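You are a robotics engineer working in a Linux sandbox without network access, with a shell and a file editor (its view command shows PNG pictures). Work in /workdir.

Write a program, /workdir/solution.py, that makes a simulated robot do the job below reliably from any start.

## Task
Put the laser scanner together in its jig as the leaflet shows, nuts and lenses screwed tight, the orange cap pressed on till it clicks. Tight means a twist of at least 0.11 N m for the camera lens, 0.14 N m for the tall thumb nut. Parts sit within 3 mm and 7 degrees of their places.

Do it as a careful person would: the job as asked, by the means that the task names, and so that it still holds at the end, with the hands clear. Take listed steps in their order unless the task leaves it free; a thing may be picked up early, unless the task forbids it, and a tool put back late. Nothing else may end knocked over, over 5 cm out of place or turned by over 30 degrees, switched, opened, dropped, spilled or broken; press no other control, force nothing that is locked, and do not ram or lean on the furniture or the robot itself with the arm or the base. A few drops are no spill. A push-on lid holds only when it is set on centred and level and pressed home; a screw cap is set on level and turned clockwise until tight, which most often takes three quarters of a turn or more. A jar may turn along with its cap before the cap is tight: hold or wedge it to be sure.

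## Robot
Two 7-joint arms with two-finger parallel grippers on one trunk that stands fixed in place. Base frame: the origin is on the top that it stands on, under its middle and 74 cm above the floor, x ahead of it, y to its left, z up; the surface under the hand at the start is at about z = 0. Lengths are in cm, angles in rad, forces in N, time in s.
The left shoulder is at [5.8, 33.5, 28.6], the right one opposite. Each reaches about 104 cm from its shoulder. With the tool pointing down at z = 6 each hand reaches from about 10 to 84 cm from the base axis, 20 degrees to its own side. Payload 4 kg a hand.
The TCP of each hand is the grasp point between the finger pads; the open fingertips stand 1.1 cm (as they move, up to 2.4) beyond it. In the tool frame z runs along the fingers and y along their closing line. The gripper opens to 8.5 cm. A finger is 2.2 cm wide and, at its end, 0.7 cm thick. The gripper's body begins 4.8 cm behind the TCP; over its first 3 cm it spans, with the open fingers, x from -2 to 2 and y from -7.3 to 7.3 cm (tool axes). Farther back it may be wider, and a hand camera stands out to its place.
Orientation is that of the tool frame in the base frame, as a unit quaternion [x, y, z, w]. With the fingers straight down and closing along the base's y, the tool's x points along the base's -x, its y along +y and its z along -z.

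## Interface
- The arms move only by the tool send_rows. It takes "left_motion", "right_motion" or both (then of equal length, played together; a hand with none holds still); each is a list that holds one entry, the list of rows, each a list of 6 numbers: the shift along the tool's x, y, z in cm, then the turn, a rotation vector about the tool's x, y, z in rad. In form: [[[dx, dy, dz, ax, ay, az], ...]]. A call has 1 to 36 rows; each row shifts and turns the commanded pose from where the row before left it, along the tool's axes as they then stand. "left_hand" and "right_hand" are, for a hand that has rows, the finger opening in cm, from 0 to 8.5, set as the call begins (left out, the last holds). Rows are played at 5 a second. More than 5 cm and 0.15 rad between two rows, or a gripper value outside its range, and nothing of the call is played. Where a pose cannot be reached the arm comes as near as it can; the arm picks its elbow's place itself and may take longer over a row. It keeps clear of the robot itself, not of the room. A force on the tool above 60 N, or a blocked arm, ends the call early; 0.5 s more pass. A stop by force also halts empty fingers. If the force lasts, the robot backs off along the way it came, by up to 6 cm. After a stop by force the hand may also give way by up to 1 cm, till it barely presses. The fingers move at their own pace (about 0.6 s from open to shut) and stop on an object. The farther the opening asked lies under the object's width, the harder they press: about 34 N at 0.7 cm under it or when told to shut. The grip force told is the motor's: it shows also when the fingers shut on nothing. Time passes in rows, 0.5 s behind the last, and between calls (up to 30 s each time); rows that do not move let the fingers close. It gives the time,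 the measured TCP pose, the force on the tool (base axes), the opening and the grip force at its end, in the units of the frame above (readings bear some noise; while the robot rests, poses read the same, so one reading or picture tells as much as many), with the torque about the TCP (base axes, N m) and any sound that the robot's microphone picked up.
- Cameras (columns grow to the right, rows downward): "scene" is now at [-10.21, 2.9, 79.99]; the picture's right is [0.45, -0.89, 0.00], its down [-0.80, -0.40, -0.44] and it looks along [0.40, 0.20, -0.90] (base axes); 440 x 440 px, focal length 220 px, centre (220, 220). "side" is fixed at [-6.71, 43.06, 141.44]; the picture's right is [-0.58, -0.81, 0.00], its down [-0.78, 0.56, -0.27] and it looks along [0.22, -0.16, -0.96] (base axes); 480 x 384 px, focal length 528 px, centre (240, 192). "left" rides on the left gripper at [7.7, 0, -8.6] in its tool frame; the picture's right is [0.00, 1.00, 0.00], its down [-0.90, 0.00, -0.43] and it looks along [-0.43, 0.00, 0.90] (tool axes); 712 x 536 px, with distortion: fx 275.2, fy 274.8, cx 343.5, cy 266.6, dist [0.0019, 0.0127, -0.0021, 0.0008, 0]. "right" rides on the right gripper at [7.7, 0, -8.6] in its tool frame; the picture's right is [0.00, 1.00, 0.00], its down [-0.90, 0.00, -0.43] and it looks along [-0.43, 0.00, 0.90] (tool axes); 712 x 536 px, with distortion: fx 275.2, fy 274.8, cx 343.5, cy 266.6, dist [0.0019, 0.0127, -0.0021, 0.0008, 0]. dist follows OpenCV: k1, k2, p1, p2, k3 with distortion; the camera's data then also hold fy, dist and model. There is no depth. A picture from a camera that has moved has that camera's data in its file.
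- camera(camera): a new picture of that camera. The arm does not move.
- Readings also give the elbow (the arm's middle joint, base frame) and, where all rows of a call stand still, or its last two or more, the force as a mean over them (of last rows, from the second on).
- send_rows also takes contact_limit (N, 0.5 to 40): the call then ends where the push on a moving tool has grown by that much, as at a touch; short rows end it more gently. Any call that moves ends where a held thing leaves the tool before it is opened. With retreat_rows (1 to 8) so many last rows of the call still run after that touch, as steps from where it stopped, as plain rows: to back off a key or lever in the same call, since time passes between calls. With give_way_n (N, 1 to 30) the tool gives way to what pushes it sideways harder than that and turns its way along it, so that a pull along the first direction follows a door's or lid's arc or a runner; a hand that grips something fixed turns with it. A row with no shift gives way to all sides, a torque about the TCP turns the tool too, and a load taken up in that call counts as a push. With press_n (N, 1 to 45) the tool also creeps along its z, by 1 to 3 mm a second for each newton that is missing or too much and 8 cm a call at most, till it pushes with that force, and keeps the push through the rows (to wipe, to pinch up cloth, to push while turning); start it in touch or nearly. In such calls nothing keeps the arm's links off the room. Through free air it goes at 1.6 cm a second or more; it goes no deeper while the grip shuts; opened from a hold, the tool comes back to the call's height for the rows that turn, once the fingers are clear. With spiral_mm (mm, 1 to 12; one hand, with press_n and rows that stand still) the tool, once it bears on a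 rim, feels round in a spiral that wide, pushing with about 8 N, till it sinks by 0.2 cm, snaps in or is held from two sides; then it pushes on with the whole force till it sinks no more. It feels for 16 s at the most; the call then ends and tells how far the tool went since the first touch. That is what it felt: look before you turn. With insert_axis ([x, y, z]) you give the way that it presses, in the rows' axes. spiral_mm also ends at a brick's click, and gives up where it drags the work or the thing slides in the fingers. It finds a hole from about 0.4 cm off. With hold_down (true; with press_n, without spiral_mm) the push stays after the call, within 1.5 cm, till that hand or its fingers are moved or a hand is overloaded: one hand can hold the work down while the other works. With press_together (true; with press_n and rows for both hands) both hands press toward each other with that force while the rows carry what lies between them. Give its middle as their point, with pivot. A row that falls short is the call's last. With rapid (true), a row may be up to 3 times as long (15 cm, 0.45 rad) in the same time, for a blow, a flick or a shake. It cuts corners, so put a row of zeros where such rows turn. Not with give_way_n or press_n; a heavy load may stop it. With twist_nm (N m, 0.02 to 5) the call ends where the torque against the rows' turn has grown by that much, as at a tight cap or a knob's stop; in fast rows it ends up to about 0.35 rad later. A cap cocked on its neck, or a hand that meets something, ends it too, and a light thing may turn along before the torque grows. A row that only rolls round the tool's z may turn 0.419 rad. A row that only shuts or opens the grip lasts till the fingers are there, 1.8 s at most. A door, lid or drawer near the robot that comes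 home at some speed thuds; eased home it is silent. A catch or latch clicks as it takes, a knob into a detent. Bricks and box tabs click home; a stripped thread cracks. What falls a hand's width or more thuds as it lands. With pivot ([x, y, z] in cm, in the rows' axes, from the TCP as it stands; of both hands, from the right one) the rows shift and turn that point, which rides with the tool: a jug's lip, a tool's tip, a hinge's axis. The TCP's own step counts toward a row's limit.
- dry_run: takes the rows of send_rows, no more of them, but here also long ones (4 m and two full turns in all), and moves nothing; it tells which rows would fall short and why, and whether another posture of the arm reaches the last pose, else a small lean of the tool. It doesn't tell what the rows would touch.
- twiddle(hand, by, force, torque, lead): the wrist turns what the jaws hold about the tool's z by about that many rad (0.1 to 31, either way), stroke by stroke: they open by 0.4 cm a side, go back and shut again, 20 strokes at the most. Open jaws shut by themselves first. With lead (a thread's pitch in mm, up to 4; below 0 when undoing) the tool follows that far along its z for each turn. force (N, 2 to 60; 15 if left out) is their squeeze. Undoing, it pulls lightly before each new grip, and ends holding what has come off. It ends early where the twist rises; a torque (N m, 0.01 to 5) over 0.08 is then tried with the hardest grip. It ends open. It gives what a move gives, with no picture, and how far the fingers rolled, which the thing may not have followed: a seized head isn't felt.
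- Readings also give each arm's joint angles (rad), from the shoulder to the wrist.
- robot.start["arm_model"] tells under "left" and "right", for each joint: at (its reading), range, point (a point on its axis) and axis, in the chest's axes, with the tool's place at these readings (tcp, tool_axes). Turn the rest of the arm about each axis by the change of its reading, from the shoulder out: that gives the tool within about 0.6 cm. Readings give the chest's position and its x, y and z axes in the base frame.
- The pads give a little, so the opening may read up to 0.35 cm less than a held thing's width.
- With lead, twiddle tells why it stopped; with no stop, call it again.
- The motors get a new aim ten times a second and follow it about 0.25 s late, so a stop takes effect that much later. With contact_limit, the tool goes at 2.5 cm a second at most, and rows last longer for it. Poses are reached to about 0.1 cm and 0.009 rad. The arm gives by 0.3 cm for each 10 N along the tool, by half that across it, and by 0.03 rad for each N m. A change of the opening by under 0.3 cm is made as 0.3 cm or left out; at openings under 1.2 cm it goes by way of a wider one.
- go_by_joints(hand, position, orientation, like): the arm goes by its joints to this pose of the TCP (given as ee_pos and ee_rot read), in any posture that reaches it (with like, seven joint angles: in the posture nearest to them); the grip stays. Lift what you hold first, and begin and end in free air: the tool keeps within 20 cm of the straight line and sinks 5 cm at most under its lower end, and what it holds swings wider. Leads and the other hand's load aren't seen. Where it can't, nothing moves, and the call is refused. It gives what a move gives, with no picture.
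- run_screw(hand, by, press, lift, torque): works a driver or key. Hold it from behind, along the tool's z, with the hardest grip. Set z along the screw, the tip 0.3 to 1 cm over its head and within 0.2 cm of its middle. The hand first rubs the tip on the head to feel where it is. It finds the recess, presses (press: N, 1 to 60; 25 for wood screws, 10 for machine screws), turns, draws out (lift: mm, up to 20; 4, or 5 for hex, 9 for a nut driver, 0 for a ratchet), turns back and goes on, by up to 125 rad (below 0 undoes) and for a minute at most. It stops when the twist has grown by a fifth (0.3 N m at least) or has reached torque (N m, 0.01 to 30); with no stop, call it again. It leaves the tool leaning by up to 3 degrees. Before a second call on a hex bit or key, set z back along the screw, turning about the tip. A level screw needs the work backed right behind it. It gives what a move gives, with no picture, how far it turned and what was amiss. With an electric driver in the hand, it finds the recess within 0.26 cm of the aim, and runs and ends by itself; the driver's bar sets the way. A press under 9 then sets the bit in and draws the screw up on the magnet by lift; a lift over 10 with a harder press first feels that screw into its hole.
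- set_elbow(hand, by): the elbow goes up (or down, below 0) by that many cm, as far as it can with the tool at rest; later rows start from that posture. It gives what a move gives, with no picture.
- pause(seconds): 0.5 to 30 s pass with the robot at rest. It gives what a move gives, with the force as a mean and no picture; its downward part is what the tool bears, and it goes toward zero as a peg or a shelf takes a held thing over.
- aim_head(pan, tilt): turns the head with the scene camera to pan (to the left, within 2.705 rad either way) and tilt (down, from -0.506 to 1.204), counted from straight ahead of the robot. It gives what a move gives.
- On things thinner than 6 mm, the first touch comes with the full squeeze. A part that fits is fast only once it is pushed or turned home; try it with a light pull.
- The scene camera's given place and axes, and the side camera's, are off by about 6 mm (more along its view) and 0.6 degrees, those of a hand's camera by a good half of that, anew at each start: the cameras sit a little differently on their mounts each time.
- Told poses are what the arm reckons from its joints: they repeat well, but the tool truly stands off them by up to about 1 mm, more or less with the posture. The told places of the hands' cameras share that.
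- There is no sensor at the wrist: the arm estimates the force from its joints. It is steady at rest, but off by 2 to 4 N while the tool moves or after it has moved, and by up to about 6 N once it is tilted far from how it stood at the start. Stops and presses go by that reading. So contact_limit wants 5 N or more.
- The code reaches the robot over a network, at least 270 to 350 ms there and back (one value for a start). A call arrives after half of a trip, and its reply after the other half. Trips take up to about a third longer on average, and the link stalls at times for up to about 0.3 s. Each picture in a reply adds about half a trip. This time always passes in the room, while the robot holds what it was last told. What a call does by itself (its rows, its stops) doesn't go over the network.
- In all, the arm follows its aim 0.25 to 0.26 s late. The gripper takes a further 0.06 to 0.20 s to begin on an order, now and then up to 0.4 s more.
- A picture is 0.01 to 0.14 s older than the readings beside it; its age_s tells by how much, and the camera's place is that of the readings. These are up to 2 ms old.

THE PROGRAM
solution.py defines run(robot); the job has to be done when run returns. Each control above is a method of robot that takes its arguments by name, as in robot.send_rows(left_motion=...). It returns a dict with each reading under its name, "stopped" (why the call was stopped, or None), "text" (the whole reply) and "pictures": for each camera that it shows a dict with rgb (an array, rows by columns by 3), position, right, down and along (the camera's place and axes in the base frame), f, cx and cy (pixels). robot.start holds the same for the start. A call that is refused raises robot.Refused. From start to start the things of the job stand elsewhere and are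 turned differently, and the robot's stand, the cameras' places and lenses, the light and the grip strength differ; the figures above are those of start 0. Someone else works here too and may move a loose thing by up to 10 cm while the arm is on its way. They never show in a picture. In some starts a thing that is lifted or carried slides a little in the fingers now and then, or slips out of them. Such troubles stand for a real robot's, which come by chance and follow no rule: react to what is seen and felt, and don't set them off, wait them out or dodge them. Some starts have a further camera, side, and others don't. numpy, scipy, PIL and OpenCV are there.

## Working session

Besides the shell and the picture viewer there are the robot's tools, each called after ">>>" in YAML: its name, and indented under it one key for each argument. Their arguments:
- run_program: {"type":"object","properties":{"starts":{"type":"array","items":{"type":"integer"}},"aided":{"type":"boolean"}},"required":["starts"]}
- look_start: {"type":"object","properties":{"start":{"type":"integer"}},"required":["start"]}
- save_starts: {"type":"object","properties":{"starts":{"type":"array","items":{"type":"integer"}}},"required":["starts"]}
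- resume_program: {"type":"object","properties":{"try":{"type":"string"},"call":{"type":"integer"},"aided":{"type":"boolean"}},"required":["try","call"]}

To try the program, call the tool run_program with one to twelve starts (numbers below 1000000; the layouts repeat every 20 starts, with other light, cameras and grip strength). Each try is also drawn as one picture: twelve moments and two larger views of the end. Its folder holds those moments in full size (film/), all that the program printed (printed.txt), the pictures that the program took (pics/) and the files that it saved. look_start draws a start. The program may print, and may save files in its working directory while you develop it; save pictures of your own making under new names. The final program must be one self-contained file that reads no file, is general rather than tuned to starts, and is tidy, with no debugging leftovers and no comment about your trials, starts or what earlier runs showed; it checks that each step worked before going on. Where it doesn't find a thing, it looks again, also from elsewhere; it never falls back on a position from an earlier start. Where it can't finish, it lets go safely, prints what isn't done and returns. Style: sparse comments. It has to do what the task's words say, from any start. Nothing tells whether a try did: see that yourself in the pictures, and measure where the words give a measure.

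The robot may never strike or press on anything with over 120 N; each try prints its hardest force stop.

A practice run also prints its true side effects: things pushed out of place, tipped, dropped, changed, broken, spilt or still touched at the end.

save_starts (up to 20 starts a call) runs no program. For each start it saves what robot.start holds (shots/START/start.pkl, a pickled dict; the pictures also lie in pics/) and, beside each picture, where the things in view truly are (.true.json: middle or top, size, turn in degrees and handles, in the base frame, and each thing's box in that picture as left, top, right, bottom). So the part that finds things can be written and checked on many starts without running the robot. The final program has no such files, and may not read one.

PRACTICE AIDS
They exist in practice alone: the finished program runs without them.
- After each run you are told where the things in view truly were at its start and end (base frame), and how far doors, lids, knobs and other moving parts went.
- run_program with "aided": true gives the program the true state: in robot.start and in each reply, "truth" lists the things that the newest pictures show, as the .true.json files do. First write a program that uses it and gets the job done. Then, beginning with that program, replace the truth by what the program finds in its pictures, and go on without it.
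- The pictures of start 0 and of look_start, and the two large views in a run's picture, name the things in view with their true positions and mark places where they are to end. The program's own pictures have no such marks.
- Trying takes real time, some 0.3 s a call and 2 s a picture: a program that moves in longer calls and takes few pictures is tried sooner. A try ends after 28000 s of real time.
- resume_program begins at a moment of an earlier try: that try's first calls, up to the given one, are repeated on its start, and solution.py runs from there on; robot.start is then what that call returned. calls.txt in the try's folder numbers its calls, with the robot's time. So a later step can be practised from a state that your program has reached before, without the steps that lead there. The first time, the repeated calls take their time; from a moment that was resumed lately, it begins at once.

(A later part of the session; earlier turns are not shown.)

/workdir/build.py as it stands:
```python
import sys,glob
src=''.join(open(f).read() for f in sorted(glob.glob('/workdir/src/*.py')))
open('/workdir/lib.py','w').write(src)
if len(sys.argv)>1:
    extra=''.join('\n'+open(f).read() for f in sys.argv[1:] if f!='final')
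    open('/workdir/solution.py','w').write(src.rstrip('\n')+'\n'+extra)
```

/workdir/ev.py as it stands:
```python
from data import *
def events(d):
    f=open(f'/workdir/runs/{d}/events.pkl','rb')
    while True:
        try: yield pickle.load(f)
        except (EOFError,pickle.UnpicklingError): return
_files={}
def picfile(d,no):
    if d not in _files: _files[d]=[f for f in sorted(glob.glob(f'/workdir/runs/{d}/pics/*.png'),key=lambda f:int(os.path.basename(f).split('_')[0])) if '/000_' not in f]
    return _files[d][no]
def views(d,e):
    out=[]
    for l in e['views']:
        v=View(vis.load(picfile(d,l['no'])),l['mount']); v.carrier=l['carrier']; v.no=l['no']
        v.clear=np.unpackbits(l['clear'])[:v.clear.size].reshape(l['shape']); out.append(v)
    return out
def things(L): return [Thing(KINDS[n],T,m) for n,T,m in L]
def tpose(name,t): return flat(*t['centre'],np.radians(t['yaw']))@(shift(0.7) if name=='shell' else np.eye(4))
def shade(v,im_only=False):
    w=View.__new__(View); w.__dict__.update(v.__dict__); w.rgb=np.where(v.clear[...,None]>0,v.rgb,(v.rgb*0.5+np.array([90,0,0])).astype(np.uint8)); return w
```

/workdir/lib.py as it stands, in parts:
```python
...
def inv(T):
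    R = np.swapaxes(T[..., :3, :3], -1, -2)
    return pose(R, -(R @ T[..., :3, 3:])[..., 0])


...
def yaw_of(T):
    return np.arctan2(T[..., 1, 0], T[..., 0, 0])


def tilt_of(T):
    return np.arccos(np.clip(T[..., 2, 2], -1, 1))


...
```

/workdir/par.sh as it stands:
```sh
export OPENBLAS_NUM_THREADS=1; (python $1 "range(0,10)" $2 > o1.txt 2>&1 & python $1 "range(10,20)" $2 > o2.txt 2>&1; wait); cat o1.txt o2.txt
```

```bash
cd /workdir && cat > t72.py <<'E'
from ev import *
import re
np.set_printoptions(precision=2,suppress=True,linewidth=190)
for f in sorted(glob.glob('runs/0*_start*/events.pkl'),key=lambda f:int(f.split('start')[1].split('/')[0])%20):
    d=f.split('/')[1]; s=int(d.split('start')[1])
    if int(d[:3])<14: continue
    first=None; last=None; board=None
    for e in events(d):
        if e['what']=='fit pick' and e['name']=='battery' and first is None:
            first=e['T']; tr=e['now'].get('battery'); board=[T for n,T,m in e['fixed'] if n=='casing board']; tb=e['truth'].get('casing board')
        if sum(n=='battery' for n,_,_ in e['placed']) and e['now'].get('battery'): last=e['now']['battery'][0]
    if first is None or abs(np.degrees(tilt_of(first))-90)>30: continue
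    B=board[0] if board else np.eye(4)
    L=inv(B)@first
    print(d,'layout',s%20,'in board',L[:3,3],'top dir',L[:3,2],'true',tr and (tr[0]['centre'],tr[0]['yaw'],tr[0]['tilt']),'est x',np.degrees(yaw_of(first)).round(),'end tilt',last and last['tilt'])
E
python t72.py; grep -n "battery" all_truth.txt | cut -c1-200 | head -24
```

```text
014_start1 layout 1 in board [ -3.14 -14.68  -0.38] top dir [-0.06 -1.   -0.02] true ([11.7, 57.1, 0.5], -93.0, 90) est x -93.0 end tilt 180
018_start201 layout 1 in board [ -3.19 -14.84  -0.43] top dir [-0.06 -0.99 -0.08] true ([11.6, 57.1, 0.5], -93.0, 90) est x 86.0 end tilt 0
022_start1041 layout 1 in board [ -3.16 -14.85  -0.26] top dir [-0.06 -1.    0.  ] true ([11.7, 57.1, 0.5], -93.0, 90) est x -93.0 end tilt 180
017_start101 layout 1 in board [ -3.15 -14.78  -0.4 ] top dir [-0.06 -1.   -0.07] true ([11.6, 57.1, 0.5], -93.0, 90) est x 87.0 end tilt None
024_start1041 layout 1 in board [ -3.22 -14.91  -0.26] top dir [-0.06 -1.    0.  ] true ([11.7, 57.1, 0.5], -93.0, 90) est x 87.0 end tilt 0
021_start122 layout 2 in board [  0.33 -14.42  -0.15] top dir [-0.03 -1.   -0.07] true ([16.2, 49.1, 0.5], 83.0, 90) est x 83.0 end tilt 12
017_start102 layout 2 in board [  0.4  -14.46  -0.38] top dir [-0.03 -1.   -0.08] true ([16.2, 49.1, 0.5], 83.0, 90) est x -98.0 end tilt 0
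022_start1042 layout 2 in board [  0.35 -14.39  -0.1 ] top dir [-0.03 -0.99 -0.1 ] true ([16.2, 49.1, 0.5], 83.0, 90) est x 83.0 end tilt 0
015_start2 layout 2 in board [  0.32 -14.43  -0.33] top dir [-0.03 -1.   -0.08] true ([16.2, 49.1, 0.5], 83.0, 90) est x -97.0 end tilt 0
015_start6 layout 6 in board [ -3.61 -15.45  -0.27] top dir [-0.11 -0.99  0.  ] true ([20.2, 45.1, 0.5], -110.0, 90) est x 70.0 end tilt 0
017_start106 layout 6 in board [ -3.53 -15.45  -0.28] top dir [-0.1  -0.99 -0.  ] true ([20.2, 45.1, 0.5], -110.0, 90) est x 70.0 end tilt 0
021_start126 layout 6 in board [ -3.59 -15.5   -0.27] top dir [-0.1  -0.99 -0.  ] true ([20.2, 45.1, 0.5], -110.0, 90) est x 70.0 end tilt 0
022_start1046 layout 6 in board [ -3.64 -15.5   -0.26] top dir [-0.1  -0.99  0.  ] true ([20.2, 45.1, 0.5], -110.0, 90) est x 70.0 end tilt 0
024_start1010 layout 10 in board [ -5.82 -15.5   -0.23] top dir [ 0.02 -1.   -0.01] true ([16.0, 34.8, 0.5], 91.0, 90) est x 91.0 end tilt 180
021_start130 layout 10 in board [ -5.77 -15.38  -0.27] top dir [-0.02 -1.    0.  ] true ([16.0, 34.8, 0.5], 91.0, 90) est x 89.0 end tilt 180
020_start1010 layout 10 in board [ -5.77 -15.4   -0.26] top dir [ 0.02 -1.    0.  ] true ([16.0, 34.8, 0.5], 91.0, 90) est x -89.0 end tilt 180
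015_start10 layout 10 in board [ -5.84 -15.3   -0.27] top dir [-0.01 -1.    0.  ] true ([16.0, 34.8, 0.5], 91.0, 90) est x 89.0 end tilt 180
015_start12 layout 12 in board [-10.45 -14.32  -0.34] top dir [-0.03 -1.   -0.08] true ([17.1, 64.2, 0.5], -91.0, 90) est x -91.0 end tilt 0
022_start1012 layout 12 in board [-10.46 -14.31  -0.15] top dir [-0.03 -1.   -0.08] true ([17.0, 64.2, 0.5], -91.0, 90) est x -91.0 end tilt 0
021_start132 layout 12 in board [-10.46 -14.37  -0.13] top dir [-0.03 -0.99 -0.1 ] true ([17.1, 64.2, 0.5], -91.0, 90) est x -91.0 end tilt 0
020_start1012 layout 12 in board [-10.46 -14.32  -0.32] top dir [-0.03 -1.   -0.09] true ([17.0, 64.2, 0.5], -91.0, 90) est x 90.0 end tilt 0
018_start212 layout 12 in board [-10.45 -14.33  -0.32] top dir [-0.04 -1.   -0.09] true ([17.0, 64.2, 0.5], -91.0, 90) est x -91.0 end tilt 180
024_start1056 layout 16 in board [ -6.95 -15.71  -0.23] top dir [ 0.43 -0.9  -0.03] true ([15.2, 45.9, 0.5], -64.0, 90) est x 117.0 end tilt 180
020_start1016 layout 16 in board [ -6.9  -15.8   -0.43] top dir [ 0.42 -0.9  -0.05] true ([15.2, 45.9, 0.5], -64.0, 90) est x -64.0 end tilt 180
017_start116 layout 16 in board [ -6.86 -15.86  -0.43] top dir [ 0.43 -0.9  -0.02] true ([15.2, 45.9, 0.5], -64.0, 90) est x 116.0 end tilt 180
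015_start16 layout 16 in board [ -6.93 -15.76  -0.36] top dir [ 0.43 -0.9  -0.03] true ([15.2, 45.9, 0.5], -64.0, 90) est x 116.0 end tilt 178
4:   flat battery         [25.1, 64.9, 2.1] 103.0 0 [0.8, 3.3] [7.0, 1.0, 2.5] 
55:   flat battery         [26.2, 46.6, 2.1] -99.0 0 [0.8, 3.3] [7.0, 1.0, 2.5] 
72:   flat battery         [21.5, 60.6, 2.1] -98.0 0 [0.8, 3.3] [7.0, 1.0, 2.5] 
89:   flat battery         [24.1, 59.8, 2.1] -71.0 0 [0.8, 3.3] [7.0, 1.0, 2.5] 
106:   flat battery         [20.2, 45.1, 0.5] -110.0 90 [0.0, 1.0] [7.0, 1.0, 2.5] 
123:   flat battery         [12.3, 59.3, 1.8] 32.0 12 [0.0, 3.7] [7.0, 1.0, 2.5] 
140:   flat battery         [25.4, 58.6, 2.1] -3.0 0 [0.8, 3.3] [7.0, 1.0, 2.5] 
157:   flat battery         [26.6, 65.8, 2.1] 43.0 0 [0.8, 3.3] [7.0, 1.0, 2.5] 
174:   flat battery         [16.0, 34.8, 0.5] 91.0 90 [0.0, 1.0] [7.0, 1.0, 2.5] 
191:   flat battery         [18.5, 40.6, 2.1] -153.0 0 [0.8, 3.3] [7.0, 1.0, 2.5] 
208:   flat battery         [17.1, 64.2, 0.5] -91.0 90 [0.0, 1.0] [7.0, 1.0, 2.5] 
225:   flat battery         [25.0, 27.2, 2.1] 53.0 0 [0.8, 3.3] [7.0, 1.0, 2.5] 
242:   flat battery         [22.7, 43.6, 2.1] -114.0 0 [0.8, 3.3] [7.0, 1.0, 2.5] 
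259:   flat battery         [29.2, 55.7, 2.1] 69.0 0 [0.8, 3.3] [7.0, 1.0, 2.5] 
276:   flat battery         [15.2, 45.9, 0.5] -64.0 90 [0.0, 1.0] [7.0, 1.0, 2.5] 
293:   flat battery         [24.8, 39.8, 2.1] -91.0 0 [0.8, 3.3] [7.0, 1.0, 2.5] 
310:   flat battery         [24.2, 43.8, 2.1] -83.0 0 [0.8, 3.3] [7.0, 1.0, 2.5] 
327:   flat battery         [24.4, 46.4, 2.1] 48.0 0 [0.8, 3.3] [7.0, 1.0, 2.5] 
```

```bash
cd /workdir && for r in 022_start1041 024_start1041 022_start1042 022_start1046; do echo $r; grep "battery" runs/$r/log.txt | grep "fit pick\|held\|SETBACK\|  sight" | cut -c1-190; done; grep -n "casing parts board" all_truth.txt | cut -c1-90 | sed -n '2p;3p;7p;11p;13p;17p'
```

```text
022_start1041
[117 t292 c58]     fit pick 0.68 pics [36] moved [ 0.17  0.06 -0.08] 2.5deg battery [11.84 57.24  0.43] tilt 88 | true tilt 90 err [ 0.14  0.14 -0.07] dyaw -0.9
[124 t310 c58] !!! SETBACK Slip the battery slipped out @ ['assemble', 'advance', 'carry', 'set_down', 'travel', 'fly', 'swing', 'call']
[144 t356 c61]     fit pick 0.58 pics [43] moved [ 0.03 -0.05 -0.03] 0.4deg battery [ 9.87 84.37  0.53] tilt 87 | true tilt 90 err [-0.13  0.07  0.03] dyaw -0.3
[166 t408 c62]     fit pick 0.69 pics [47] moved [-0.02  0.05  0.  ] 0.8deg battery [24.6  78.85  1.25] tilt 0 | true tilt 180 err [-0.    0.05 -0.05] dyaw -0.3
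[176 t432 c62]     held  moved [0.09 0.   0.05] [-0.  3.  0.] battery [24.89 22.54  5.26] tilt 3 | true tilt 180 err [-0.11  0.14  0.06] dyaw 0.2
[190 t464 c63]   sight 0.43 battery [24.98 22.65  3.05] tilt 2 | true tilt 180 err [-0.12  0.15 -0.15] dyaw 0.5
024_start1041
[125 t299 c58]     fit pick 0.68 pics [36] moved [ 0.15  0.02 -0.06] 2.6deg battery [11.81 57.23  0.44] tilt 87 | true tilt 90 err [ 0.11  0.13 -0.06] dyaw -0.8
[131 t311 c58] !!! SETBACK Setback the fingers missed the battery @ ['assemble', 'advance', 'carry', 'pick']
[147 t350 c61]     fit pick 0.59 pics [43] moved [-0.09 -0.03  0.  ] 1.7deg battery [ 8.22 48.63  0.5 ] tilt 92 | true tilt 90 err [-0.28  0.03  0.  ] dyaw -0.1
[176 t406 c62]     fit pick 0.63 pics [47] moved [0.03 0.04 0.  ] 1.0deg battery [30.34 74.99  1.25] tilt 1 | true tilt 0 err [ 0.04 -0.01 -0.05] dyaw -0.0
[195 t434 c62]     held SLID moved [-0.2   0.07  0.88] [  0. -14.  -0.] battery [24.66 22.47  4.45] tilt 14 | true tilt 1 err [-0.34 -0.03 -0.85] dyaw -0.6
[200 t450 c62]     held  moved [0.   0.03 0.  ] [0. 1. 0.] battery [25.02 22.57  5.31] tilt 1 | true tilt 14 err [ 0.02  0.17 -0.89] dyaw -0.7
[213 t472 c63]   sight 0.61 battery [24.98 22.74  3.43] tilt 7 | true tilt 7 err [ 0.08  0.24 -0.07] dyaw 0.3
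[213 t472 c63] !!! SETBACK Setback the battery is not in its place @ ['assemble', 'advance']
[235 t516 c66]   sight 0.51 battery [25.06 22.57  3.1 ] tilt 2 | true tilt 7 err [ 0.16  0.07 -0.4 ] dyaw 0.2
[239 t525 c66]     fit pick 0.80 pics [62] moved [0.05 0.02 0.  ] 0.3deg battery [25.11 22.58  3.1 ] tilt 2 | true tilt 7 err [ 0.21  0.08 -0.4 ] dyaw 0.5
[244 t534 c67] !!! SETBACK Slip the battery slipped out @ ['assemble', 'advance', 'carry', 'insert', 'hover', 'travel', 'fly', 'move', 'rows', 'call']
[265 t586 c69]   sight 0.63 battery [25.12 22.54  3.48] tilt 5 | true tilt 7 err [ 0.12  0.04 -0.02] dyaw -0.4
[268 t592 c70]     fit pick 0.81 pics [72] moved [0.05 0.03 0.01] 0.6deg battery [25.17 22.58  3.5 ] tilt 5 | true tilt 7 err [ 0.17  0.08 -0.  ] dyaw 0.0
[277 t606 c70]     held  moved [ 0.04 -0.02  0.04] [-0. -1. -0.] battery [25.23 22.57  5.19] tilt 1 | true tilt 3 err [ 0.23  0.07 -0.01] dyaw 0.2
[290 t630 c71]   sight 0.58 battery [25.16 22.66  2.99] tilt 1 | true tilt 0 err [ 0.06  0.06 -0.21] dyaw 0.3
022_start1042
[127 t324 c54]     fit pick 0.74 pics [36] moved [-0.06  0.05 -0.07] 0.4deg battery [16.13 49.06  0.6 ] tilt 96 | true tilt 90 err [-0.07 -0.04  0.1 ] dyaw 0.2
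[148 t375 c55]     fit pick 0.78 pics [40] moved [ 0.06 -0.08 -0.01] 0.7deg battery [26.34 72.34  1.24] tilt 0 | true tilt 0 err [-0.06 -0.06 -0.06] dyaw 0.1
[158 t399 c55]     held  moved [-0.01  0.01 -0.04] [-0. -1.  0.] battery [27.91 25.39  5.31] tilt 1 | true tilt 1 err [-0.09 -0.01 -0.09] dyaw -0.4
[171 t421 c56]   sight 0.70 battery [27.92 25.35  3.03] tilt 2 | true tilt 0 err [-0.08 -0.05 -0.17] dyaw -0.0
022_start1046
[122 t312 c55]     fit pick 0.65 pics [36] moved [-0.03  0.04 -0.05] 0.8deg battery [20.08 45.23  0.45] tilt 91 | true tilt 90 err [-0.12  0.13 -0.05] dyaw 0.1
[144 t363 c56]     fit pick 0.77 pics [40] moved [ 0.06 -0.03 -0.01] 0.7deg battery [39.9  58.48  1.24] tilt 1 | true tilt 0 err [-0.    0.08 -0.06] dyaw 0.5
[154 t386 c57]     held  moved [ 0.04 -0.    0.07] [-0.  1. -0.] battery [33.62  0.96  5.23] tilt 1 | true tilt 1 err [ 0.02 -0.04 -0.07] dyaw 0.4
[167 t408 c57]   sight 0.76 battery [33.49  0.97  3.01] tilt 1 | true tilt 0 err [-0.11  0.07 -0.19] dyaw -0.1
```

```bash
cd /workdir
time bash par.sh mock.py >/dev/null; grep -h "end t\|Setback\|Not done\|Error" o1.txt o2.txt
```

```text
  end t2029 calls 494 pics 118 cpu 30
  end t1957 calls 448 pics 110 cpu 22
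  end t2067 calls 501 pics 118 cpu 28
  end t1975 calls 470 pics 110 cpu 20
  end t2087 calls 513 pics 122 cpu 23
  end t1916 calls 449 pics 110 cpu 20
  end t2045 calls 502 pics 118 cpu 23
  end t1872 calls 426 pics 106 cpu 19
  end t2050 calls 493 pics 118 cpu 24
  end t2064 calls 501 pics 122 cpu 23
  end t2256 calls 583 pics 130 cpu 36
  end t2046 calls 487 pics 118 cpu 24
  end t2243 calls 564 pics 126 cpu 29
  end t1931 calls 449 pics 114 cpu 23
  end t2086 calls 519 pics 122 cpu 22
  end t2031 calls 503 pics 118 cpu 27
  end t2049 calls 502 pics 122 cpu 24
  end t1945 calls 453 pics 114 cpu 21
  end t1871 calls 429 pics 106 cpu 19
  end t1902 calls 442 pics 110 cpu 19
real	4m12.821s
user	8m0.094s
sys	0m3.948s
```

```bash
cd /workdir && python build.py final && cp solution.py final_v025.py && cp -r src src_v025 && python -m pyflakes solution.py 2>/dev/null; wc solution.py; grep -n "open(\|pickle\|print(" solution.py; python -c "import solution; print(solution.run)"; md5sum solution.py
```

```text
  1950  12886 101810 solution.py
1903:        print(f"Setback: {setback}.")
1948:        print(f"Not done: {', '.join(job.missing())}; {defeat}.")
<function run at 0x7f8ff1c66200>
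f91adb743e5380ff6ba604e675c5db63  solution.py
```

>>> run_program:
  starts: [1020,1021,1022,1023,1024,1025,1026,1027,1028,1029]
  aided: false

```text
start 1020: the program ran to its end; ended at 2001 s after 737 calls; force stops 0; side effects: none; picture: runs/025_start1020/film.png
truly, at the start (base frame, cm): assembly jig middle [33.2, 23.1, 1.2], turned -22.0 degrees; back shell middle [42.9, 59.5, 4.1], turned -81.0 degrees; flat battery middle [25.1, 64.9, 2.1], turned 103.0 degrees; circuit card middle [25.6, 50.8, 2.1], turned -81.0 degrees; front cover middle [33.6, 57.7, 1.9], turned -81.0 degrees; laser module middle [30.7, 12.6, 0.9], turned -2.0 degrees; camera module middle [47.2, 9.3, 2.9], turned -153.0 degrees; lamp ring middle [50.0, -9.9, 1.1], turned -108.0 degrees; camera module middle [31.9, -17.4, 1.5], turned -66.0 degrees; lamp ring middle [24.6, -15.0, 1.0], turned -168.0 degrees; camera lens middle [25.0, 9.1, 2.5], turned -143.0 degrees; tall thumb nut middle [17.7, -3.9, 1.2], turned -13.0 degrees; camera lens middle [40.0, 9.2, 2.5], turned 3.0 degrees; tall thumb nut middle [41.6, -1.2, 2.0], turned -176.0 degrees; laser window cap middle [32.6, -8.3, 1.5], turned -23.0 degrees; optics parts board middle [36.4, -2.0, 1.0], turned -90.0 degrees
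truly, at the end (base frame, cm): assembly jig middle [33.2, 23.1, 1.2], turned -22.0 degrees; back shell middle [32.5, 23.4, 4.0], turned -22.0 degrees; flat battery middle [32.5, 21.4, 3.2], turned -22.0 degrees; circuit card middle [33.9, 24.8, 3.2], turned 158.0 degrees; front cover middle [33.2, 23.1, 4.0], turned 158.0 degrees; laser module middle [33.2, 23.1, 4.0], turned -170.0 degrees; camera module middle [39.9, 20.4, 4.0], turned -112.0 degrees; camera module middle [26.5, 25.8, 4.0], turned 67.0 degrees; lamp ring middle [39.9, 20.4, 5.6], turned -111.0 degrees; camera lens middle [39.9, 20.4, 7.1], turned -124.0 degrees; tall thumb nut middle [36.1, 21.9, 6.2], turned -94.0 degrees; camera lens middle [26.5, 25.8, 7.1], turned 26.0 degrees; tall thumb nut middle [30.3, 24.3, 6.2], turned 159.0 degrees; laser window cap middle [33.2, 23.1, 5.9], turned -41.0 degrees; casing parts board middle [34.6, 57.9, 0.8], turned -81.0 degrees
Setback: the fingers missed the ring.

start 1021: the program ran to its end; ended at 1787 s after 609 calls; force stops 0; side effects: none; picture: runs/025_start1021/film.png
truly, at the start (base frame, cm): assembly jig middle [24.9, 24.4, 1.2], turned 6.0 degrees; back shell middle [36.0, 58.1, 4.0], turned -98.0 degrees; flat battery middle [11.7, 57.1, 0.5], turned -93.0 degrees; circuit card middle [16.4, 48.5, 2.1], turned -90.0 degrees; front cover middle [25.4, 54.0, 1.9], turned -90.0 degrees; laser module middle [28.2, 3.2, 2.9], turned -75.0 degrees; camera module middle [38.1, 6.4, 2.9], turned 161.0 degrees; lamp ring middle [13.8, 10.6, 1.0], turned 11.0 degrees; camera module middle [37.4, -15.6, 2.5], turned -115.0 degrees; lamp ring middle [29.9, -14.9, 1.0], turned -23.0 degrees; camera lens middle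 [19.7, 9.8, 2.5], turned -111.0 degrees; tall thumb nut middle [22.0, 2.8, 2.0], turned -79.0 degrees; camera lens middle [14.5, -1.1, 2.5], turned -135.0 degrees; tall thumb nut middle [20.0, -9.0, 2.0], turned 162.0 degrees; laser window cap middle [28.8, -4.1, 1.5], turned 125.0 degrees; optics parts board middle [26.4, -2.0, 1.0], turned -90.0 degrees
truly, at the end (base frame, cm): assembly jig middle [24.9, 24.4, 1.2], turned 6.0 degrees; back shell middle [24.2, 24.3, 4.0], turned 6.0 degrees; flat battery middle [25.1, 22.5, 3.2], turned -174.0 degrees; circuit card middle [24.7, 26.2, 3.2], turned -174.0 degrees; front cover middle [25.0, 24.4, 4.0], turned -174.0 degrees; laser module middle [25.0, 24.4, 4.0], turned -109.0 degrees; camera module middle [32.1, 25.2, 4.0], turned 6.0 degrees; lamp ring middle [32.1, 25.2, 5.6], turned -84.0 degrees; camera module middle [17.8, 23.7, 4.0], turned -173.0 degrees; lamp ring middle [17.8, 23.7, 5.6], turned 69.0 degrees; camera lens middle [32.1, 25.2, 7.1], turned -65.0 degrees; tall thumb nut middle [28.0, 24.7, 6.2], turned -123.0 degrees; camera lens middle [17.8, 23.7, 7.1], turned -170.0 degrees; tall thumb nut middle [21.8, 24.1, 6.2], turned -177.0 degrees; laser window cap middle [25.0, 24.4, 5.9], turned 95.0 degrees; casing parts board middle [26.4, 54.0, 0.8], turned -90.0 degrees
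Setback: the battery slipped out.

start 1022: the program ran to its end; ended at 1855 s after 657 calls; force stops 0; side effects: none; picture: runs/025_start1022/film.png
truly, at the start (base frame, cm): assembly jig middle [28.1, 23.5, 1.2], turned -178.0 degrees; back shell middle [37.4, 48.8, 4.1], turned 85.0 degrees; flat battery middle [16.2, 49.1, 0.5], turned 83.0 degrees; circuit card middle [20.1, 43.5, 2.1], turned -96.0 degrees; front cover middle [29.1, 50.9, 1.9], turned 91.0 degrees; laser module middle [16.2, -8.4, 0.9], turned 91.0 degrees; camera module middle [45.4, -3.9, 2.6], turned 117.0 degrees; lamp ring middle [42.1, 6.0, 1.0], turned 176.0 degrees; camera module middle [33.4, -16.8, 2.9], turned 22.0 degrees; lamp ring middle [34.7, -5.4, 1.3], turned -1.0 degrees; camera lens middle [29.1, -10.7, 2.5], turned 176.0 degrees; tall thumb nut middle [28.5, -16.6, 2.0], turned -66.0 degrees; camera lens middle [34.6, 1.6, 2.5], turned 100.0 degrees; tall thumb nut middle [24.3, -4.3, 2.0], turned -85.0 degrees; laser window cap middle [20.1, -3.5, 1.5], turned 110.0 degrees; casing parts board middle [30.6, 47.9, 0.8], turned -96.0 degrees
truly, at the end (base frame, cm): assembly jig middle [28.1, 23.5, 1.2], turned -178.0 degrees; back shell middle [28.8, 23.5, 4.0], turned -179.0 degrees; flat battery middle [28.0, 25.3, 3.2], turned 1.0 degrees; circuit card middle [28.1, 21.7, 3.2], turned -178.0 degrees; front cover middle [28.1, 23.5, 4.0], turned 1.0 degrees; laser module middle [28.1, 23.5, 4.0], turned -20.0 degrees; camera module middle [20.9, 23.3, 4.0], turned -88.0 degrees; lamp ring middle [35.3, 23.7, 5.6], turned 68.0 degrees; camera module middle [35.3, 23.7, 4.0], turned 3.0 degrees; lamp ring middle [20.9, 23.4,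 5.6], turned -17.0 degrees; camera lens middle [20.9, 23.3, 7.1], turned 161.0 degrees; tall thumb nut middle [25.0, 23.4, 6.2], turned -38.0 degrees; camera lens middle [35.3, 23.7, 7.1], turned 119.0 degrees; tall thumb nut middle [31.2, 23.6, 6.2], turned -97.0 degrees; laser window cap middle [28.1, 23.5, 5.9], turned 13.0 degrees; casing parts board middle [30.6, 47.9, 0.8], turned -96.0 degrees

start 1023: the program ran to its end; ended at 2094 s after 622 calls; force stops 0; side effects: none; picture: runs/025_start1023/film.png
truly, at the start (base frame, cm): assembly jig middle [29.9, 6.3, 1.2], turned -75.0 degrees; back shell middle [43.7, 41.6, 3.9], turned -102.0 degrees; flat battery middle [26.2, 46.6, 2.1], turned -99.0 degrees; circuit card middle [24.4, 35.3, 2.1], turned -99.0 degrees; front cover middle [31.7, 44.3, 1.9], turned 78.0 degrees; laser module middle [35.7, -28.3, 2.9], turned -79.0 degrees; camera module middle [47.7, -18.6, 2.9], turned 94.0 degrees; lamp ring middle [34.2, -17.0, 1.3], turned -107.0 degrees; camera module middle [50.8, -33.5, 2.5], turned -114.0 degrees; lamp ring middle [37.3, -34.5, 1.1], turned 92.0 degrees; camera lens middle [34.6, -23.1, 2.5], turned -174.0 degrees; tall thumb nut middle [40.7, -15.5, 2.0], turned 65.0 degrees; camera lens middle [21.1, -37.3, 1.4], turned 144.0 degrees; tall thumb nut middle [48.1, -25.0, 2.0], turned -138.0 degrees; laser window cap middle [25.8, -23.4, 1.5], turned 14.0 degrees; laser scanner leaflet middle [63.0, 1.6, 13.3], turned -90.0 degrees
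truly, at the end (base frame, cm): assembly jig middle [29.9, 6.3, 1.2], turned -75.0 degrees; back shell middle [29.7, 7.0, 4.0], turned -75.0 degrees; flat battery middle [28.1, 5.9, 3.2], turned -75.0 degrees; circuit card middle [31.7, 6.8, 3.2], turned -75.0 degrees; front cover middle [29.9, 6.3, 4.0], turned -75.0 degrees; laser module middle [29.9, 6.3, 4.0], turned -76.0 degrees; camera module middle [31.7, -0.6, 4.0], turned -166.0 degrees; lamp ring middle [31.7, -0.6, 5.6], turned -102.0 degrees; camera module middle [28.0, 13.3, 4.0], turned 15.0 degrees; lamp ring middle [28.0, 13.3, 5.6], turned -117.0 degrees; camera lens middle [31.7, -0.6, 7.1], turned 150.0 degrees; tall thumb nut middle [29.1, 9.3, 6.2], turned -48.0 degrees; camera lens middle [28.0, 13.3, 7.1], turned -38.0 degrees; tall thumb nut middle [30.7, 3.3, 6.2], turned -74.0 degrees; laser window cap middle [29.9, 6.3, 5.9], turned 1.0 degrees; casing parts board middle [35.1, 39.1, 0.8], turned -99.0 degrees

start 1024: the program ran to its end; ended at 3051 s after 1107 calls; force stops 0; side effects: none; picture: runs/025_start1024/film.png
truly, at the start (base frame, cm): assembly jig middle [30.9, 21.0, 1.2], turned -90.0 degrees; back shell middle [40.3, 56.3, 4.0], turned -104.0 degrees; flat battery middle [21.5, 60.6, 2.1], turned -98.0 degrees; circuit card middle [19.9, 49.2, 2.1], turned -98.0 degrees; front cover middle [27.1, 58.5, 1.9], turned 79.0 degrees; laser module middle [23.2, -10.6, 2.9], turned 42.0 degrees; camera module middle [37.4, 4.2, 2.9], turned -15.0 degrees; lamp ring middle [33.4, -19.7, 1.1], turned -91.0 degrees; camera module middle [46.0, -17.8, 2.4], turned 93.0 degrees; lamp ring middle [17.4, -5.3, 1.0], turned -175.0 degrees; camera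 lens middle [32.7, -10.8, 2.5], turned 133.0 degrees; tall thumb nut middle [23.2, 5.9, 1.2], turned -10.0 degrees; camera lens middle [28.0, -22.6, 1.4], turned -2.0 degrees; tall thumb nut middle [38.4, -15.8, 2.0], turned 63.0 degrees; laser window cap middle [45.9, -9.6, 1.0], turned -81.0 degrees; laser scanner leaflet middle [57.6, 23.7, 13.3], turned -91.0 degrees
truly, at the end (base frame, cm): assembly jig middle [30.9, 21.0, 1.2], turned -90.0 degrees; back shell middle [30.9, 21.7, 4.0], turned -90.0 degrees; flat battery middle [29.1, 21.0, 3.2], turned 90.0 degrees; circuit card middle [32.8, 21.0, 3.2], turned 90.0 degrees; front cover middle [31.0, 21.0, 4.0], turned -90.0 degrees; laser module middle [30.9, 21.0, 4.0], turned 56.0 degrees; camera module middle [30.9, 28.2, 4.0], turned -89.0 degrees; lamp ring middle [31.0, 28.2, 5.6], turned -47.0 degrees; camera module middle [30.9, 13.8, 4.0], turned 1.0 degrees; lamp ring middle [30.9, 13.8, 5.6], turned 156.0 degrees; camera lens middle [30.9, 13.8, 7.1], turned 164.0 degrees; tall thumb nut middle [30.9, 17.9, 6.2], turned 35.0 degrees; camera lens middle [31.0, 28.2, 7.1], turned -9.0 degrees; tall thumb nut middle [30.9, 24.1, 6.2], turned -128.0 degrees; laser window cap middle [30.9, 21.0, 5.9], turned -138.0 degrees; casing parts board middle [30.6, 53.3, 0.8], turned -98.0 degrees
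Setback: the card slipped out.
Setback: the fingers missed the card.
Setback: the fingers missed the card.
Setback: the card slipped out.
Setback: the laser slipped out.
Setback: the camera slipped out.
Setback: the camera slipped out.
Setback: the nut slipped out.

start 1025: the program ran to its end; ended at 1821 s after 637 calls; force stops 0; side effects: none; picture: runs/025_start1025/film.png
truly, at the start (base frame, cm): assembly jig middle [35.5, 22.2, 1.2], turned -105.0 degrees; back shell middle [39.3, 52.3, 3.9], turned 98.0 degrees; flat battery middle [24.1, 59.8, 2.1], turned -71.0 degrees; circuit card middle [21.4, 43.5, 2.1], turned -90.0 degrees; front cover middle [30.4, 49.0, 1.9], turned -90.0 degrees; laser module middle [38.0, -18.8, 2.9], turned 32.0 degrees; camera module middle [27.7, -13.1, 2.9], turned 109.0 degrees; lamp ring middle [33.4, 0.5, 1.3], turned -90.0 degrees; camera module middle [45.4, -9.7, 2.6], turned 120.0 degrees; lamp ring middle [18.0, 0.2, 1.1], turned 29.0 degrees; camera lens middle [39.8, -0.8, 2.5], turned 30.0 degrees; tall thumb nut middle [21.2, -10.5, 2.0], turned 171.0 degrees; camera lens middle [45.5, -23.5, 1.4], turned -159.0 degrees; tall thumb nut middle [33.2, -17.8, 2.0], turned 47.0 degrees; laser window cap middle [27.9, 0.6, 1.5], turned -69.0 degrees; optics parts board middle [31.4, -7.0, 1.0], turned -90.0 degrees
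truly, at the end (base frame, cm): assembly jig middle [35.5, 22.2, 1.2], turned -105.0 degrees; back shell middle [35.7, 22.9, 4.0], turned -106.0 degrees; flat battery middle [33.7, 22.8, 3.2], turned -106.0 degrees; front cover middle [35.5, 22.2, 4.0], turned -106.0 degrees; laser module middle [35.5, 22.2, 4.0], turned 20.0 degrees; camera module middle [37.4, 29.2, 4.0], turned 165.0 degrees; lamp ring middle [33.5, 15.3, 5.6], turned -139.0 degrees; camera module middle [33.6, 15.3, 4.0], turned 165.0 degrees; lamp ring middle [37.4, 29.2, 5.6], turned -50.0 degrees; camera lens middle [33.6, 15.3, 7.1], turned 11.0 degrees; tall thumb nut middle [36.3, 25.2, 6.2], turned -172.0 degrees; camera lens middle [37.4, 29.2, 7.1], turned -74.0 degrees; tall thumb nut middle [34.7, 19.2, 6.2], turned 55.0 degrees; laser window cap middle [35.5, 22.2, 5.9], turned -136.0 degrees; casing parts board middle [31.4, 49.0, 0.8], turned -90.0 degrees

start 1026: the program ran to its end; ended at 2135 s after 783 calls; force stops 0; side effects: none; picture: runs/025_start1026/film.png
truly, at the start (base frame, cm): assembly jig middle [34.4, 2.6, 1.2], turned -24.0 degrees; back shell middle [47.1, 44.2, 3.9], turned 71.0 degrees; flat battery middle [20.2, 45.1, 0.5], turned -110.0 degrees; circuit card middle [23.3, 34.9, 2.1], turned -104.0 degrees; front cover middle [31.2, 38.3, 1.9], turned -90.0 degrees; laser module middle [45.2, -33.6, 2.9], turned -60.0 degrees; camera module middle [24.4, -27.9, 2.9], turned 146.0 degrees; lamp ring middle [38.4, -14.5, 1.3], turned -90.0 degrees; camera module middle [50.7, -30.8, 2.5], turned -75.0 degrees; lamp ring middle [34.7, -31.1, 1.3], turned 113.0 degrees; camera lens middle [18.8, -10.9, 1.4], turned 89.0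 degrees; tall thumb nut middle [27.2, -40.9, 1.1], turned -141.0 degrees; camera lens middle [27.4, -19.1, 2.5], turned -39.0 degrees; tall thumb nut middle [34.3, -23.2, 2.0], turned 44.0 degrees; laser window cap middle [47.9, -21.1, 1.5], turned -168.0 degrees; laser scanner leaflet middle [62.1, 3.9, 13.3], turned -90.0 degrees
truly, at the end (base frame, cm): assembly jig middle [34.4, 2.6, 1.2], turned -24.0 degrees; back shell middle [33.8, 2.9, 4.0], turned -25.0 degrees; flat battery middle [33.7, 0.9, 3.2], turned 155.0 degrees; circuit card middle [35.2, 4.3, 3.2], turned 156.0 degrees; front cover middle [34.5, 2.6, 4.0], turned -25.0 degrees; laser module middle [34.5, 2.6, 4.0], turned -54.0 degrees; camera module middle [27.9, 5.6, 4.0], turned 156.0 degrees; lamp ring middle [41.0, -0.4, 5.6], turned -136.0 degrees; camera module middle [41.0, -0.4, 4.0], turned -114.0 degrees; lamp ring middle [27.9, 5.6, 5.6], turned -89.0 degrees; camera lens middle [27.9, 5.6, 7.1], turned -20.0 degrees; tall thumb nut middle [31.6, 3.9, 6.2], turned 28.0 degrees; camera lens middle [41.0, -0.4, 7.1], turned -34.0 degrees; tall thumb nut middle [37.2, 1.3, 6.2], turned 32.0 degrees; laser window cap middle [34.5, 2.6, 5.9], turned -60.0 degrees; casing parts board middle [34.4, 38.0, 0.8], turned -104.0 degrees
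Setback: the shell slipped out.
Setback: the battery is no longer there.
Setback: the cap slipped out.

start 1027: the program ran to its end; ended at 1772 s after 601 calls; force stops 0; side effects: none; picture: runs/025_start1027/film.png
truly, at the start (base frame, cm): assembly jig middle [23.4, 17.3, 1.2], turned -166.0 degrees; back shell middle [35.2, 59.8, 3.7], turned -70.0 degrees; flat battery middle [12.3, 59.3, 1.8], turned 32.0 degrees; circuit card middle [16.4, 43.5, 2.1], turned -90.0 degrees; front cover middle [23.7, 55.8, 1.9], turned 91.0 degrees; laser module middle [27.8, 1.3, 2.9], turned -8.0 degrees; camera module middle [14.9, -5.3, 2.9], turned -80.0 degrees; lamp ring middle [34.6, -1.2, 1.3], turned -114.0 degrees; camera module middle [41.0, -17.7, 2.5], turned 80.0 degrees; lamp ring middle [21.7, -19.3, 1.1], turned 44.0 degrees; camera lens middle [14.4, 3.9, 2.5], turned 154.0 degrees; tall thumb nut middle [31.1, 6.0, 1.2], turned -159.0 degrees; camera lens middle [22.5, -12.2, 2.5], turned 21.0 degrees; tall thumb nut middle [28.0, -5.4, 2.0], turned -129.0 degrees; laser window cap middle [14.4, -15.3, 1.5], turned -91.0 degrees; laser scanner leaflet middle [52.6, 24.2, 13.3], turned -92.0 degrees
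truly, at the end (base frame, cm): assembly jig middle [23.4, 17.3, 1.2], turned -166.0 degrees; back shell middle [24.1, 17.5, 4.0], turned -167.0 degrees; flat battery middle [23.0, 19.1, 3.2], turned 13.0 degrees; circuit card middle [23.8, 15.5, 3.2], turned -166.0 degrees; front cover middle [23.4, 17.3, 4.0], turned 14.0 degrees; laser module middle [23.4, 17.3, 4.0], turned -37.0 degrees; camera module middle [30.4, 19.0, 4.0], turned -165.0 degrees; lamp ring middle [16.4, 15.6, 5.6], turned -118.0 degrees; camera module middle [16.4, 15.6, 4.0], turned 104.0 degrees; lamp ring middle [30.4, 19.0, 5.6], turned 134.0 degrees; camera lens middle [16.4, 15.6, 7.1], turned 129.0 degrees; tall thumb nut middle [20.4, 16.6, 6.2], turned -115.0 degrees; camera lens middle [30.4, 19.0, 7.1], turned 56.0 degrees; tall thumb nut middle [26.4, 18.0, 6.2], turned -121.0 degrees; laser window cap middle [23.4, 17.3, 5.9], turned -103.0 degrees; casing parts board middle [26.4, 49.0, 0.8], turned -90.0 degrees
Setback: the fingers missed the camera.

start 1028: the program ran to its end; ended at 2046 s after 764 calls; force stops 0; side effects: none; picture: runs/025_start1028/film.png
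truly, at the start (base frame, cm): assembly jig middle [29.5, 25.8, 1.2], turned -109.0 degrees; back shell middle [47.8, 64.9, 3.8], turned 122.0 degrees; flat battery middle [25.4, 58.6, 2.1], turned -3.0 degrees; circuit card middle [24.7, 52.2, 2.1], turned -92.0 degrees; front cover middle [33.8, 57.4, 1.9], turned -92.0 degrees; laser module middle [39.7, -11.7, 2.9], turned -68.0 degrees; camera module middle [45.8, 9.0, 2.9], turned 47.0 degrees; lamp ring middle [36.5, 3.2, 1.3], turned 76.0 degrees; camera module middle [53.0, -0.3, 1.5], turned 9.0 degrees; lamp ring middle [39.6, -6.0, 1.3], turned -117.0 degrees; camera lens middle [32.8, -7.4, 2.5], turned 47.0 degrees; tall thumb nut middle [22.7, 1.6, 1.2], turned 141.0 degrees; camera lens middle [30.0, -18.7, 1.4], turned -177.0 degrees; tall thumb nut middle [24.9, -5.6, 2.0], turned 84.0 degrees; laser window cap middle [22.5, 8.7, 1.1], turned 17.0 degrees; casing parts board middle [34.8, 57.4, 0.8], turned -92.0 degrees
truly, at the end (base frame, cm): assembly jig middle [29.5, 25.8, 1.2], turned -109.0 degrees; back shell middle [29.7, 26.5, 4.0], turned -109.0 degrees; flat battery middle [27.8, 26.4, 3.2], turned 71.0 degrees; circuit card middle [31.3, 25.2, 3.2], turned 71.0 degrees; front cover middle [29.6, 25.7, 4.0], turned 71.0 degrees; laser module middle [29.5, 25.8, 4.0], turned -76.0 degrees; camera module middle [27.2, 19.0, 4.0], turned -18.0 degrees; lamp ring middle [27.2, 18.9, 5.6], turned 27.0 degrees; camera module middle [31.8, 32.6, 4.0], turned -108.0 degrees; lamp ring middle [31.8, 32.6, 5.6], turned -32.0 degrees; camera lens middle [27.2, 19.0, 7.1], turned 48.0 degrees; tall thumb nut middle [30.5, 28.7, 6.2], turned -105.0 degrees; camera lens middle [31.8, 32.6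, 7.1], turned 177.0 degrees; tall thumb nut middle [28.5, 22.9, 6.2], turned -7.0 degrees; laser window cap middle [29.5, 25.8, 5.9], turned -109.0 degrees; casing parts board middle [34.8, 57.4, 0.8], turned -92.0 degrees
Setback: the cover slipped out.
Setback: the nut slipped out.

start 1029: the program ran to its end; ended at 1804 s after 658 calls; force stops 0; side effects: none; picture: runs/025_start1029/film.png
truly, at the start (base frame, cm): assembly jig middle [32.7, 24.6, 1.2], turned -173.0 degrees; back shell middle [42.1, 59.9, 4.1], turned -81.0 degrees; flat battery middle [26.6, 65.8, 2.1], turned 43.0 degrees; circuit card middle [24.7, 51.4, 2.1], turned -81.0 degrees; front cover middle [34.7, 52.7, 1.9], turned -83.0 degrees; laser module middle [32.6, 3.9, 2.9], turned -132.0 degrees; camera module middle [27.2, 8.5, 2.9], turned 99.0 degrees; lamp ring middle [39.4, 8.7, 1.3], turned 26.0 degrees; camera module middle [47.9, -10.4, 2.9], turned 151.0 degrees; lamp ring middle [35.5, -9.4, 1.3], turned -123.0 degrees; camera lens middle [28.7, -18.5, 1.4], turned 8.0 degrees; tall thumb nut middle [44.8, -4.0, 2.0], turned -63.0 degrees; camera lens middle [34.0, -1.4, 2.5], turned -53.0 degrees; tall thumb nut middle [41.8, -18.2, 1.2], turned -68.0 degrees; laser window cap middle [46.0, 4.0, 1.5], turned 53.0 degrees; casing parts board middle [33.8, 58.3, 0.8], turned -81.0 degrees
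truly, at the end (base frame, cm): assembly jig middle [32.7, 24.6, 1.2], turned -173.0 degrees; back shell middle [33.4, 24.7, 4.0], turned -174.0 degrees; flat battery middle [32.5, 26.4, 3.2], turned 6.0 degrees; circuit card middle [32.9, 22.8, 3.2], turned -174.0 degrees; front cover middle [32.7, 24.6, 4.0], turned -174.0 degrees; laser module middle [32.7, 24.6, 4.0], turned -85.0 degrees; camera module middle [25.6, 23.8, 4.0], turned 7.0 degrees; lamp ring middle [39.8, 25.4, 5.6], turned -6.0 degrees; camera module middle [39.9, 25.4, 4.0], turned -172.0 degrees; lamp ring middle [25.5, 23.9, 5.6], turned -129.0 degrees; camera lens middle [39.9, 25.4, 7.1], turned -133.0 degrees; tall thumb nut middle [29.7, 24.3, 6.2], turned -32.0 degrees; camera lens middle [25.6, 23.8, 7.1], turned -67.0 degrees; tall thumb nut middle [35.8, 25.0, 6.2], turned 87.0 degrees; laser window cap middle [32.7, 24.6, 5.9], turned 33.0 degrees; casing parts board middle [33.8, 58.3, 0.8], turned -81.0 degrees
```

View /workdir/runs/025_start1020/film.png

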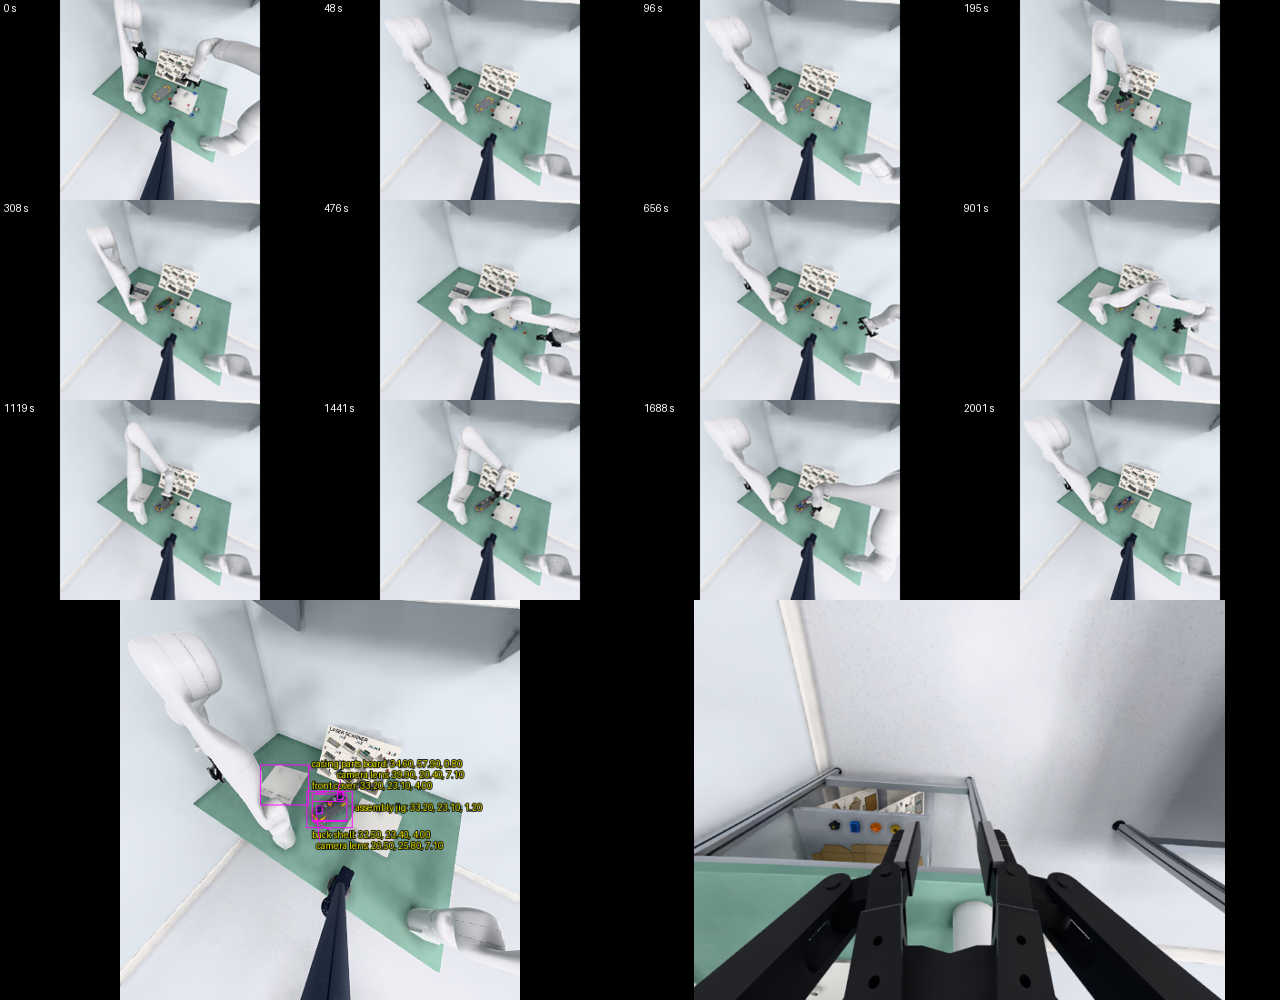

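```bash
cd /workdir
ls runs/025_start1020 runs/025_start1020/film; ls runs/025_start1020/pics | tail -6; tail -5 runs/025_start1020/calls.txt | cut -c1-250
```

```text
runs/025_start1020:
calls.txt
film
film.png
pics
printed.txt
solution.py

runs/025_start1020/film:
00_0s.png
01_48s.png
02_96s.png
03_195s.png
04_308s.png
05_476s.png
06_656s.png
07_901s.png
08_1119s.png
09_1441s.png
10_1688s.png
11_2001s.png
766_right.json
766_right.png
769_right.json
769_right.png
782_right.json
782_right.png
732 1990.1 s send_rows
733 1991.9 s send_rows
734 1995.1 s go_by_joints
735 1998.2 s go_by_joints
736 2001.2 s go_by_joints
```

```bash
cd /workdir && cat > t73.py <<'E'
import glob,os,sys,json,numpy as np,cv2
from PIL import Image,ImageDraw
import vis
from lib import *
run=sys.argv[1]
jigs={1020:(33.2,23.1),1021:(24.9,24.4),1022:(28.1,23.5),1023:(29.9,6.3),1024:(30.9,21),1025:(35.5,22.2),1026:(34.4,2.6),1027:(23.4,17.3),1028:(29.5,25.8),1029:(32.7,24.6)}
tiles=[]
for d in sorted(glob.glob(f'runs/{run}_start*')):
    s=int(d.split('start')[1])
    fs=sorted(glob.glob(d+'/pics/*.png'),key=lambda f:int(os.path.basename(f).split('_')[0]))
    im=Image.open(fs[-1]).convert('RGB').resize((534,402)); ImageDraw.Draw(im).text((4,4),f'{s} {os.path.basename(fs[-1])}',fill=(255,0,0)); tiles.append(np.array(im))
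tiles+=[np.zeros_like(tiles[0])]*(-len(tiles)%3)
Image.fromarray(np.vstack([np.hstack(tiles[i:i+3]) for i in range(0,len(tiles),3)])).save('v/end_%s.png'%run)
E
python t73.py 025
```

```text
(no output)
```

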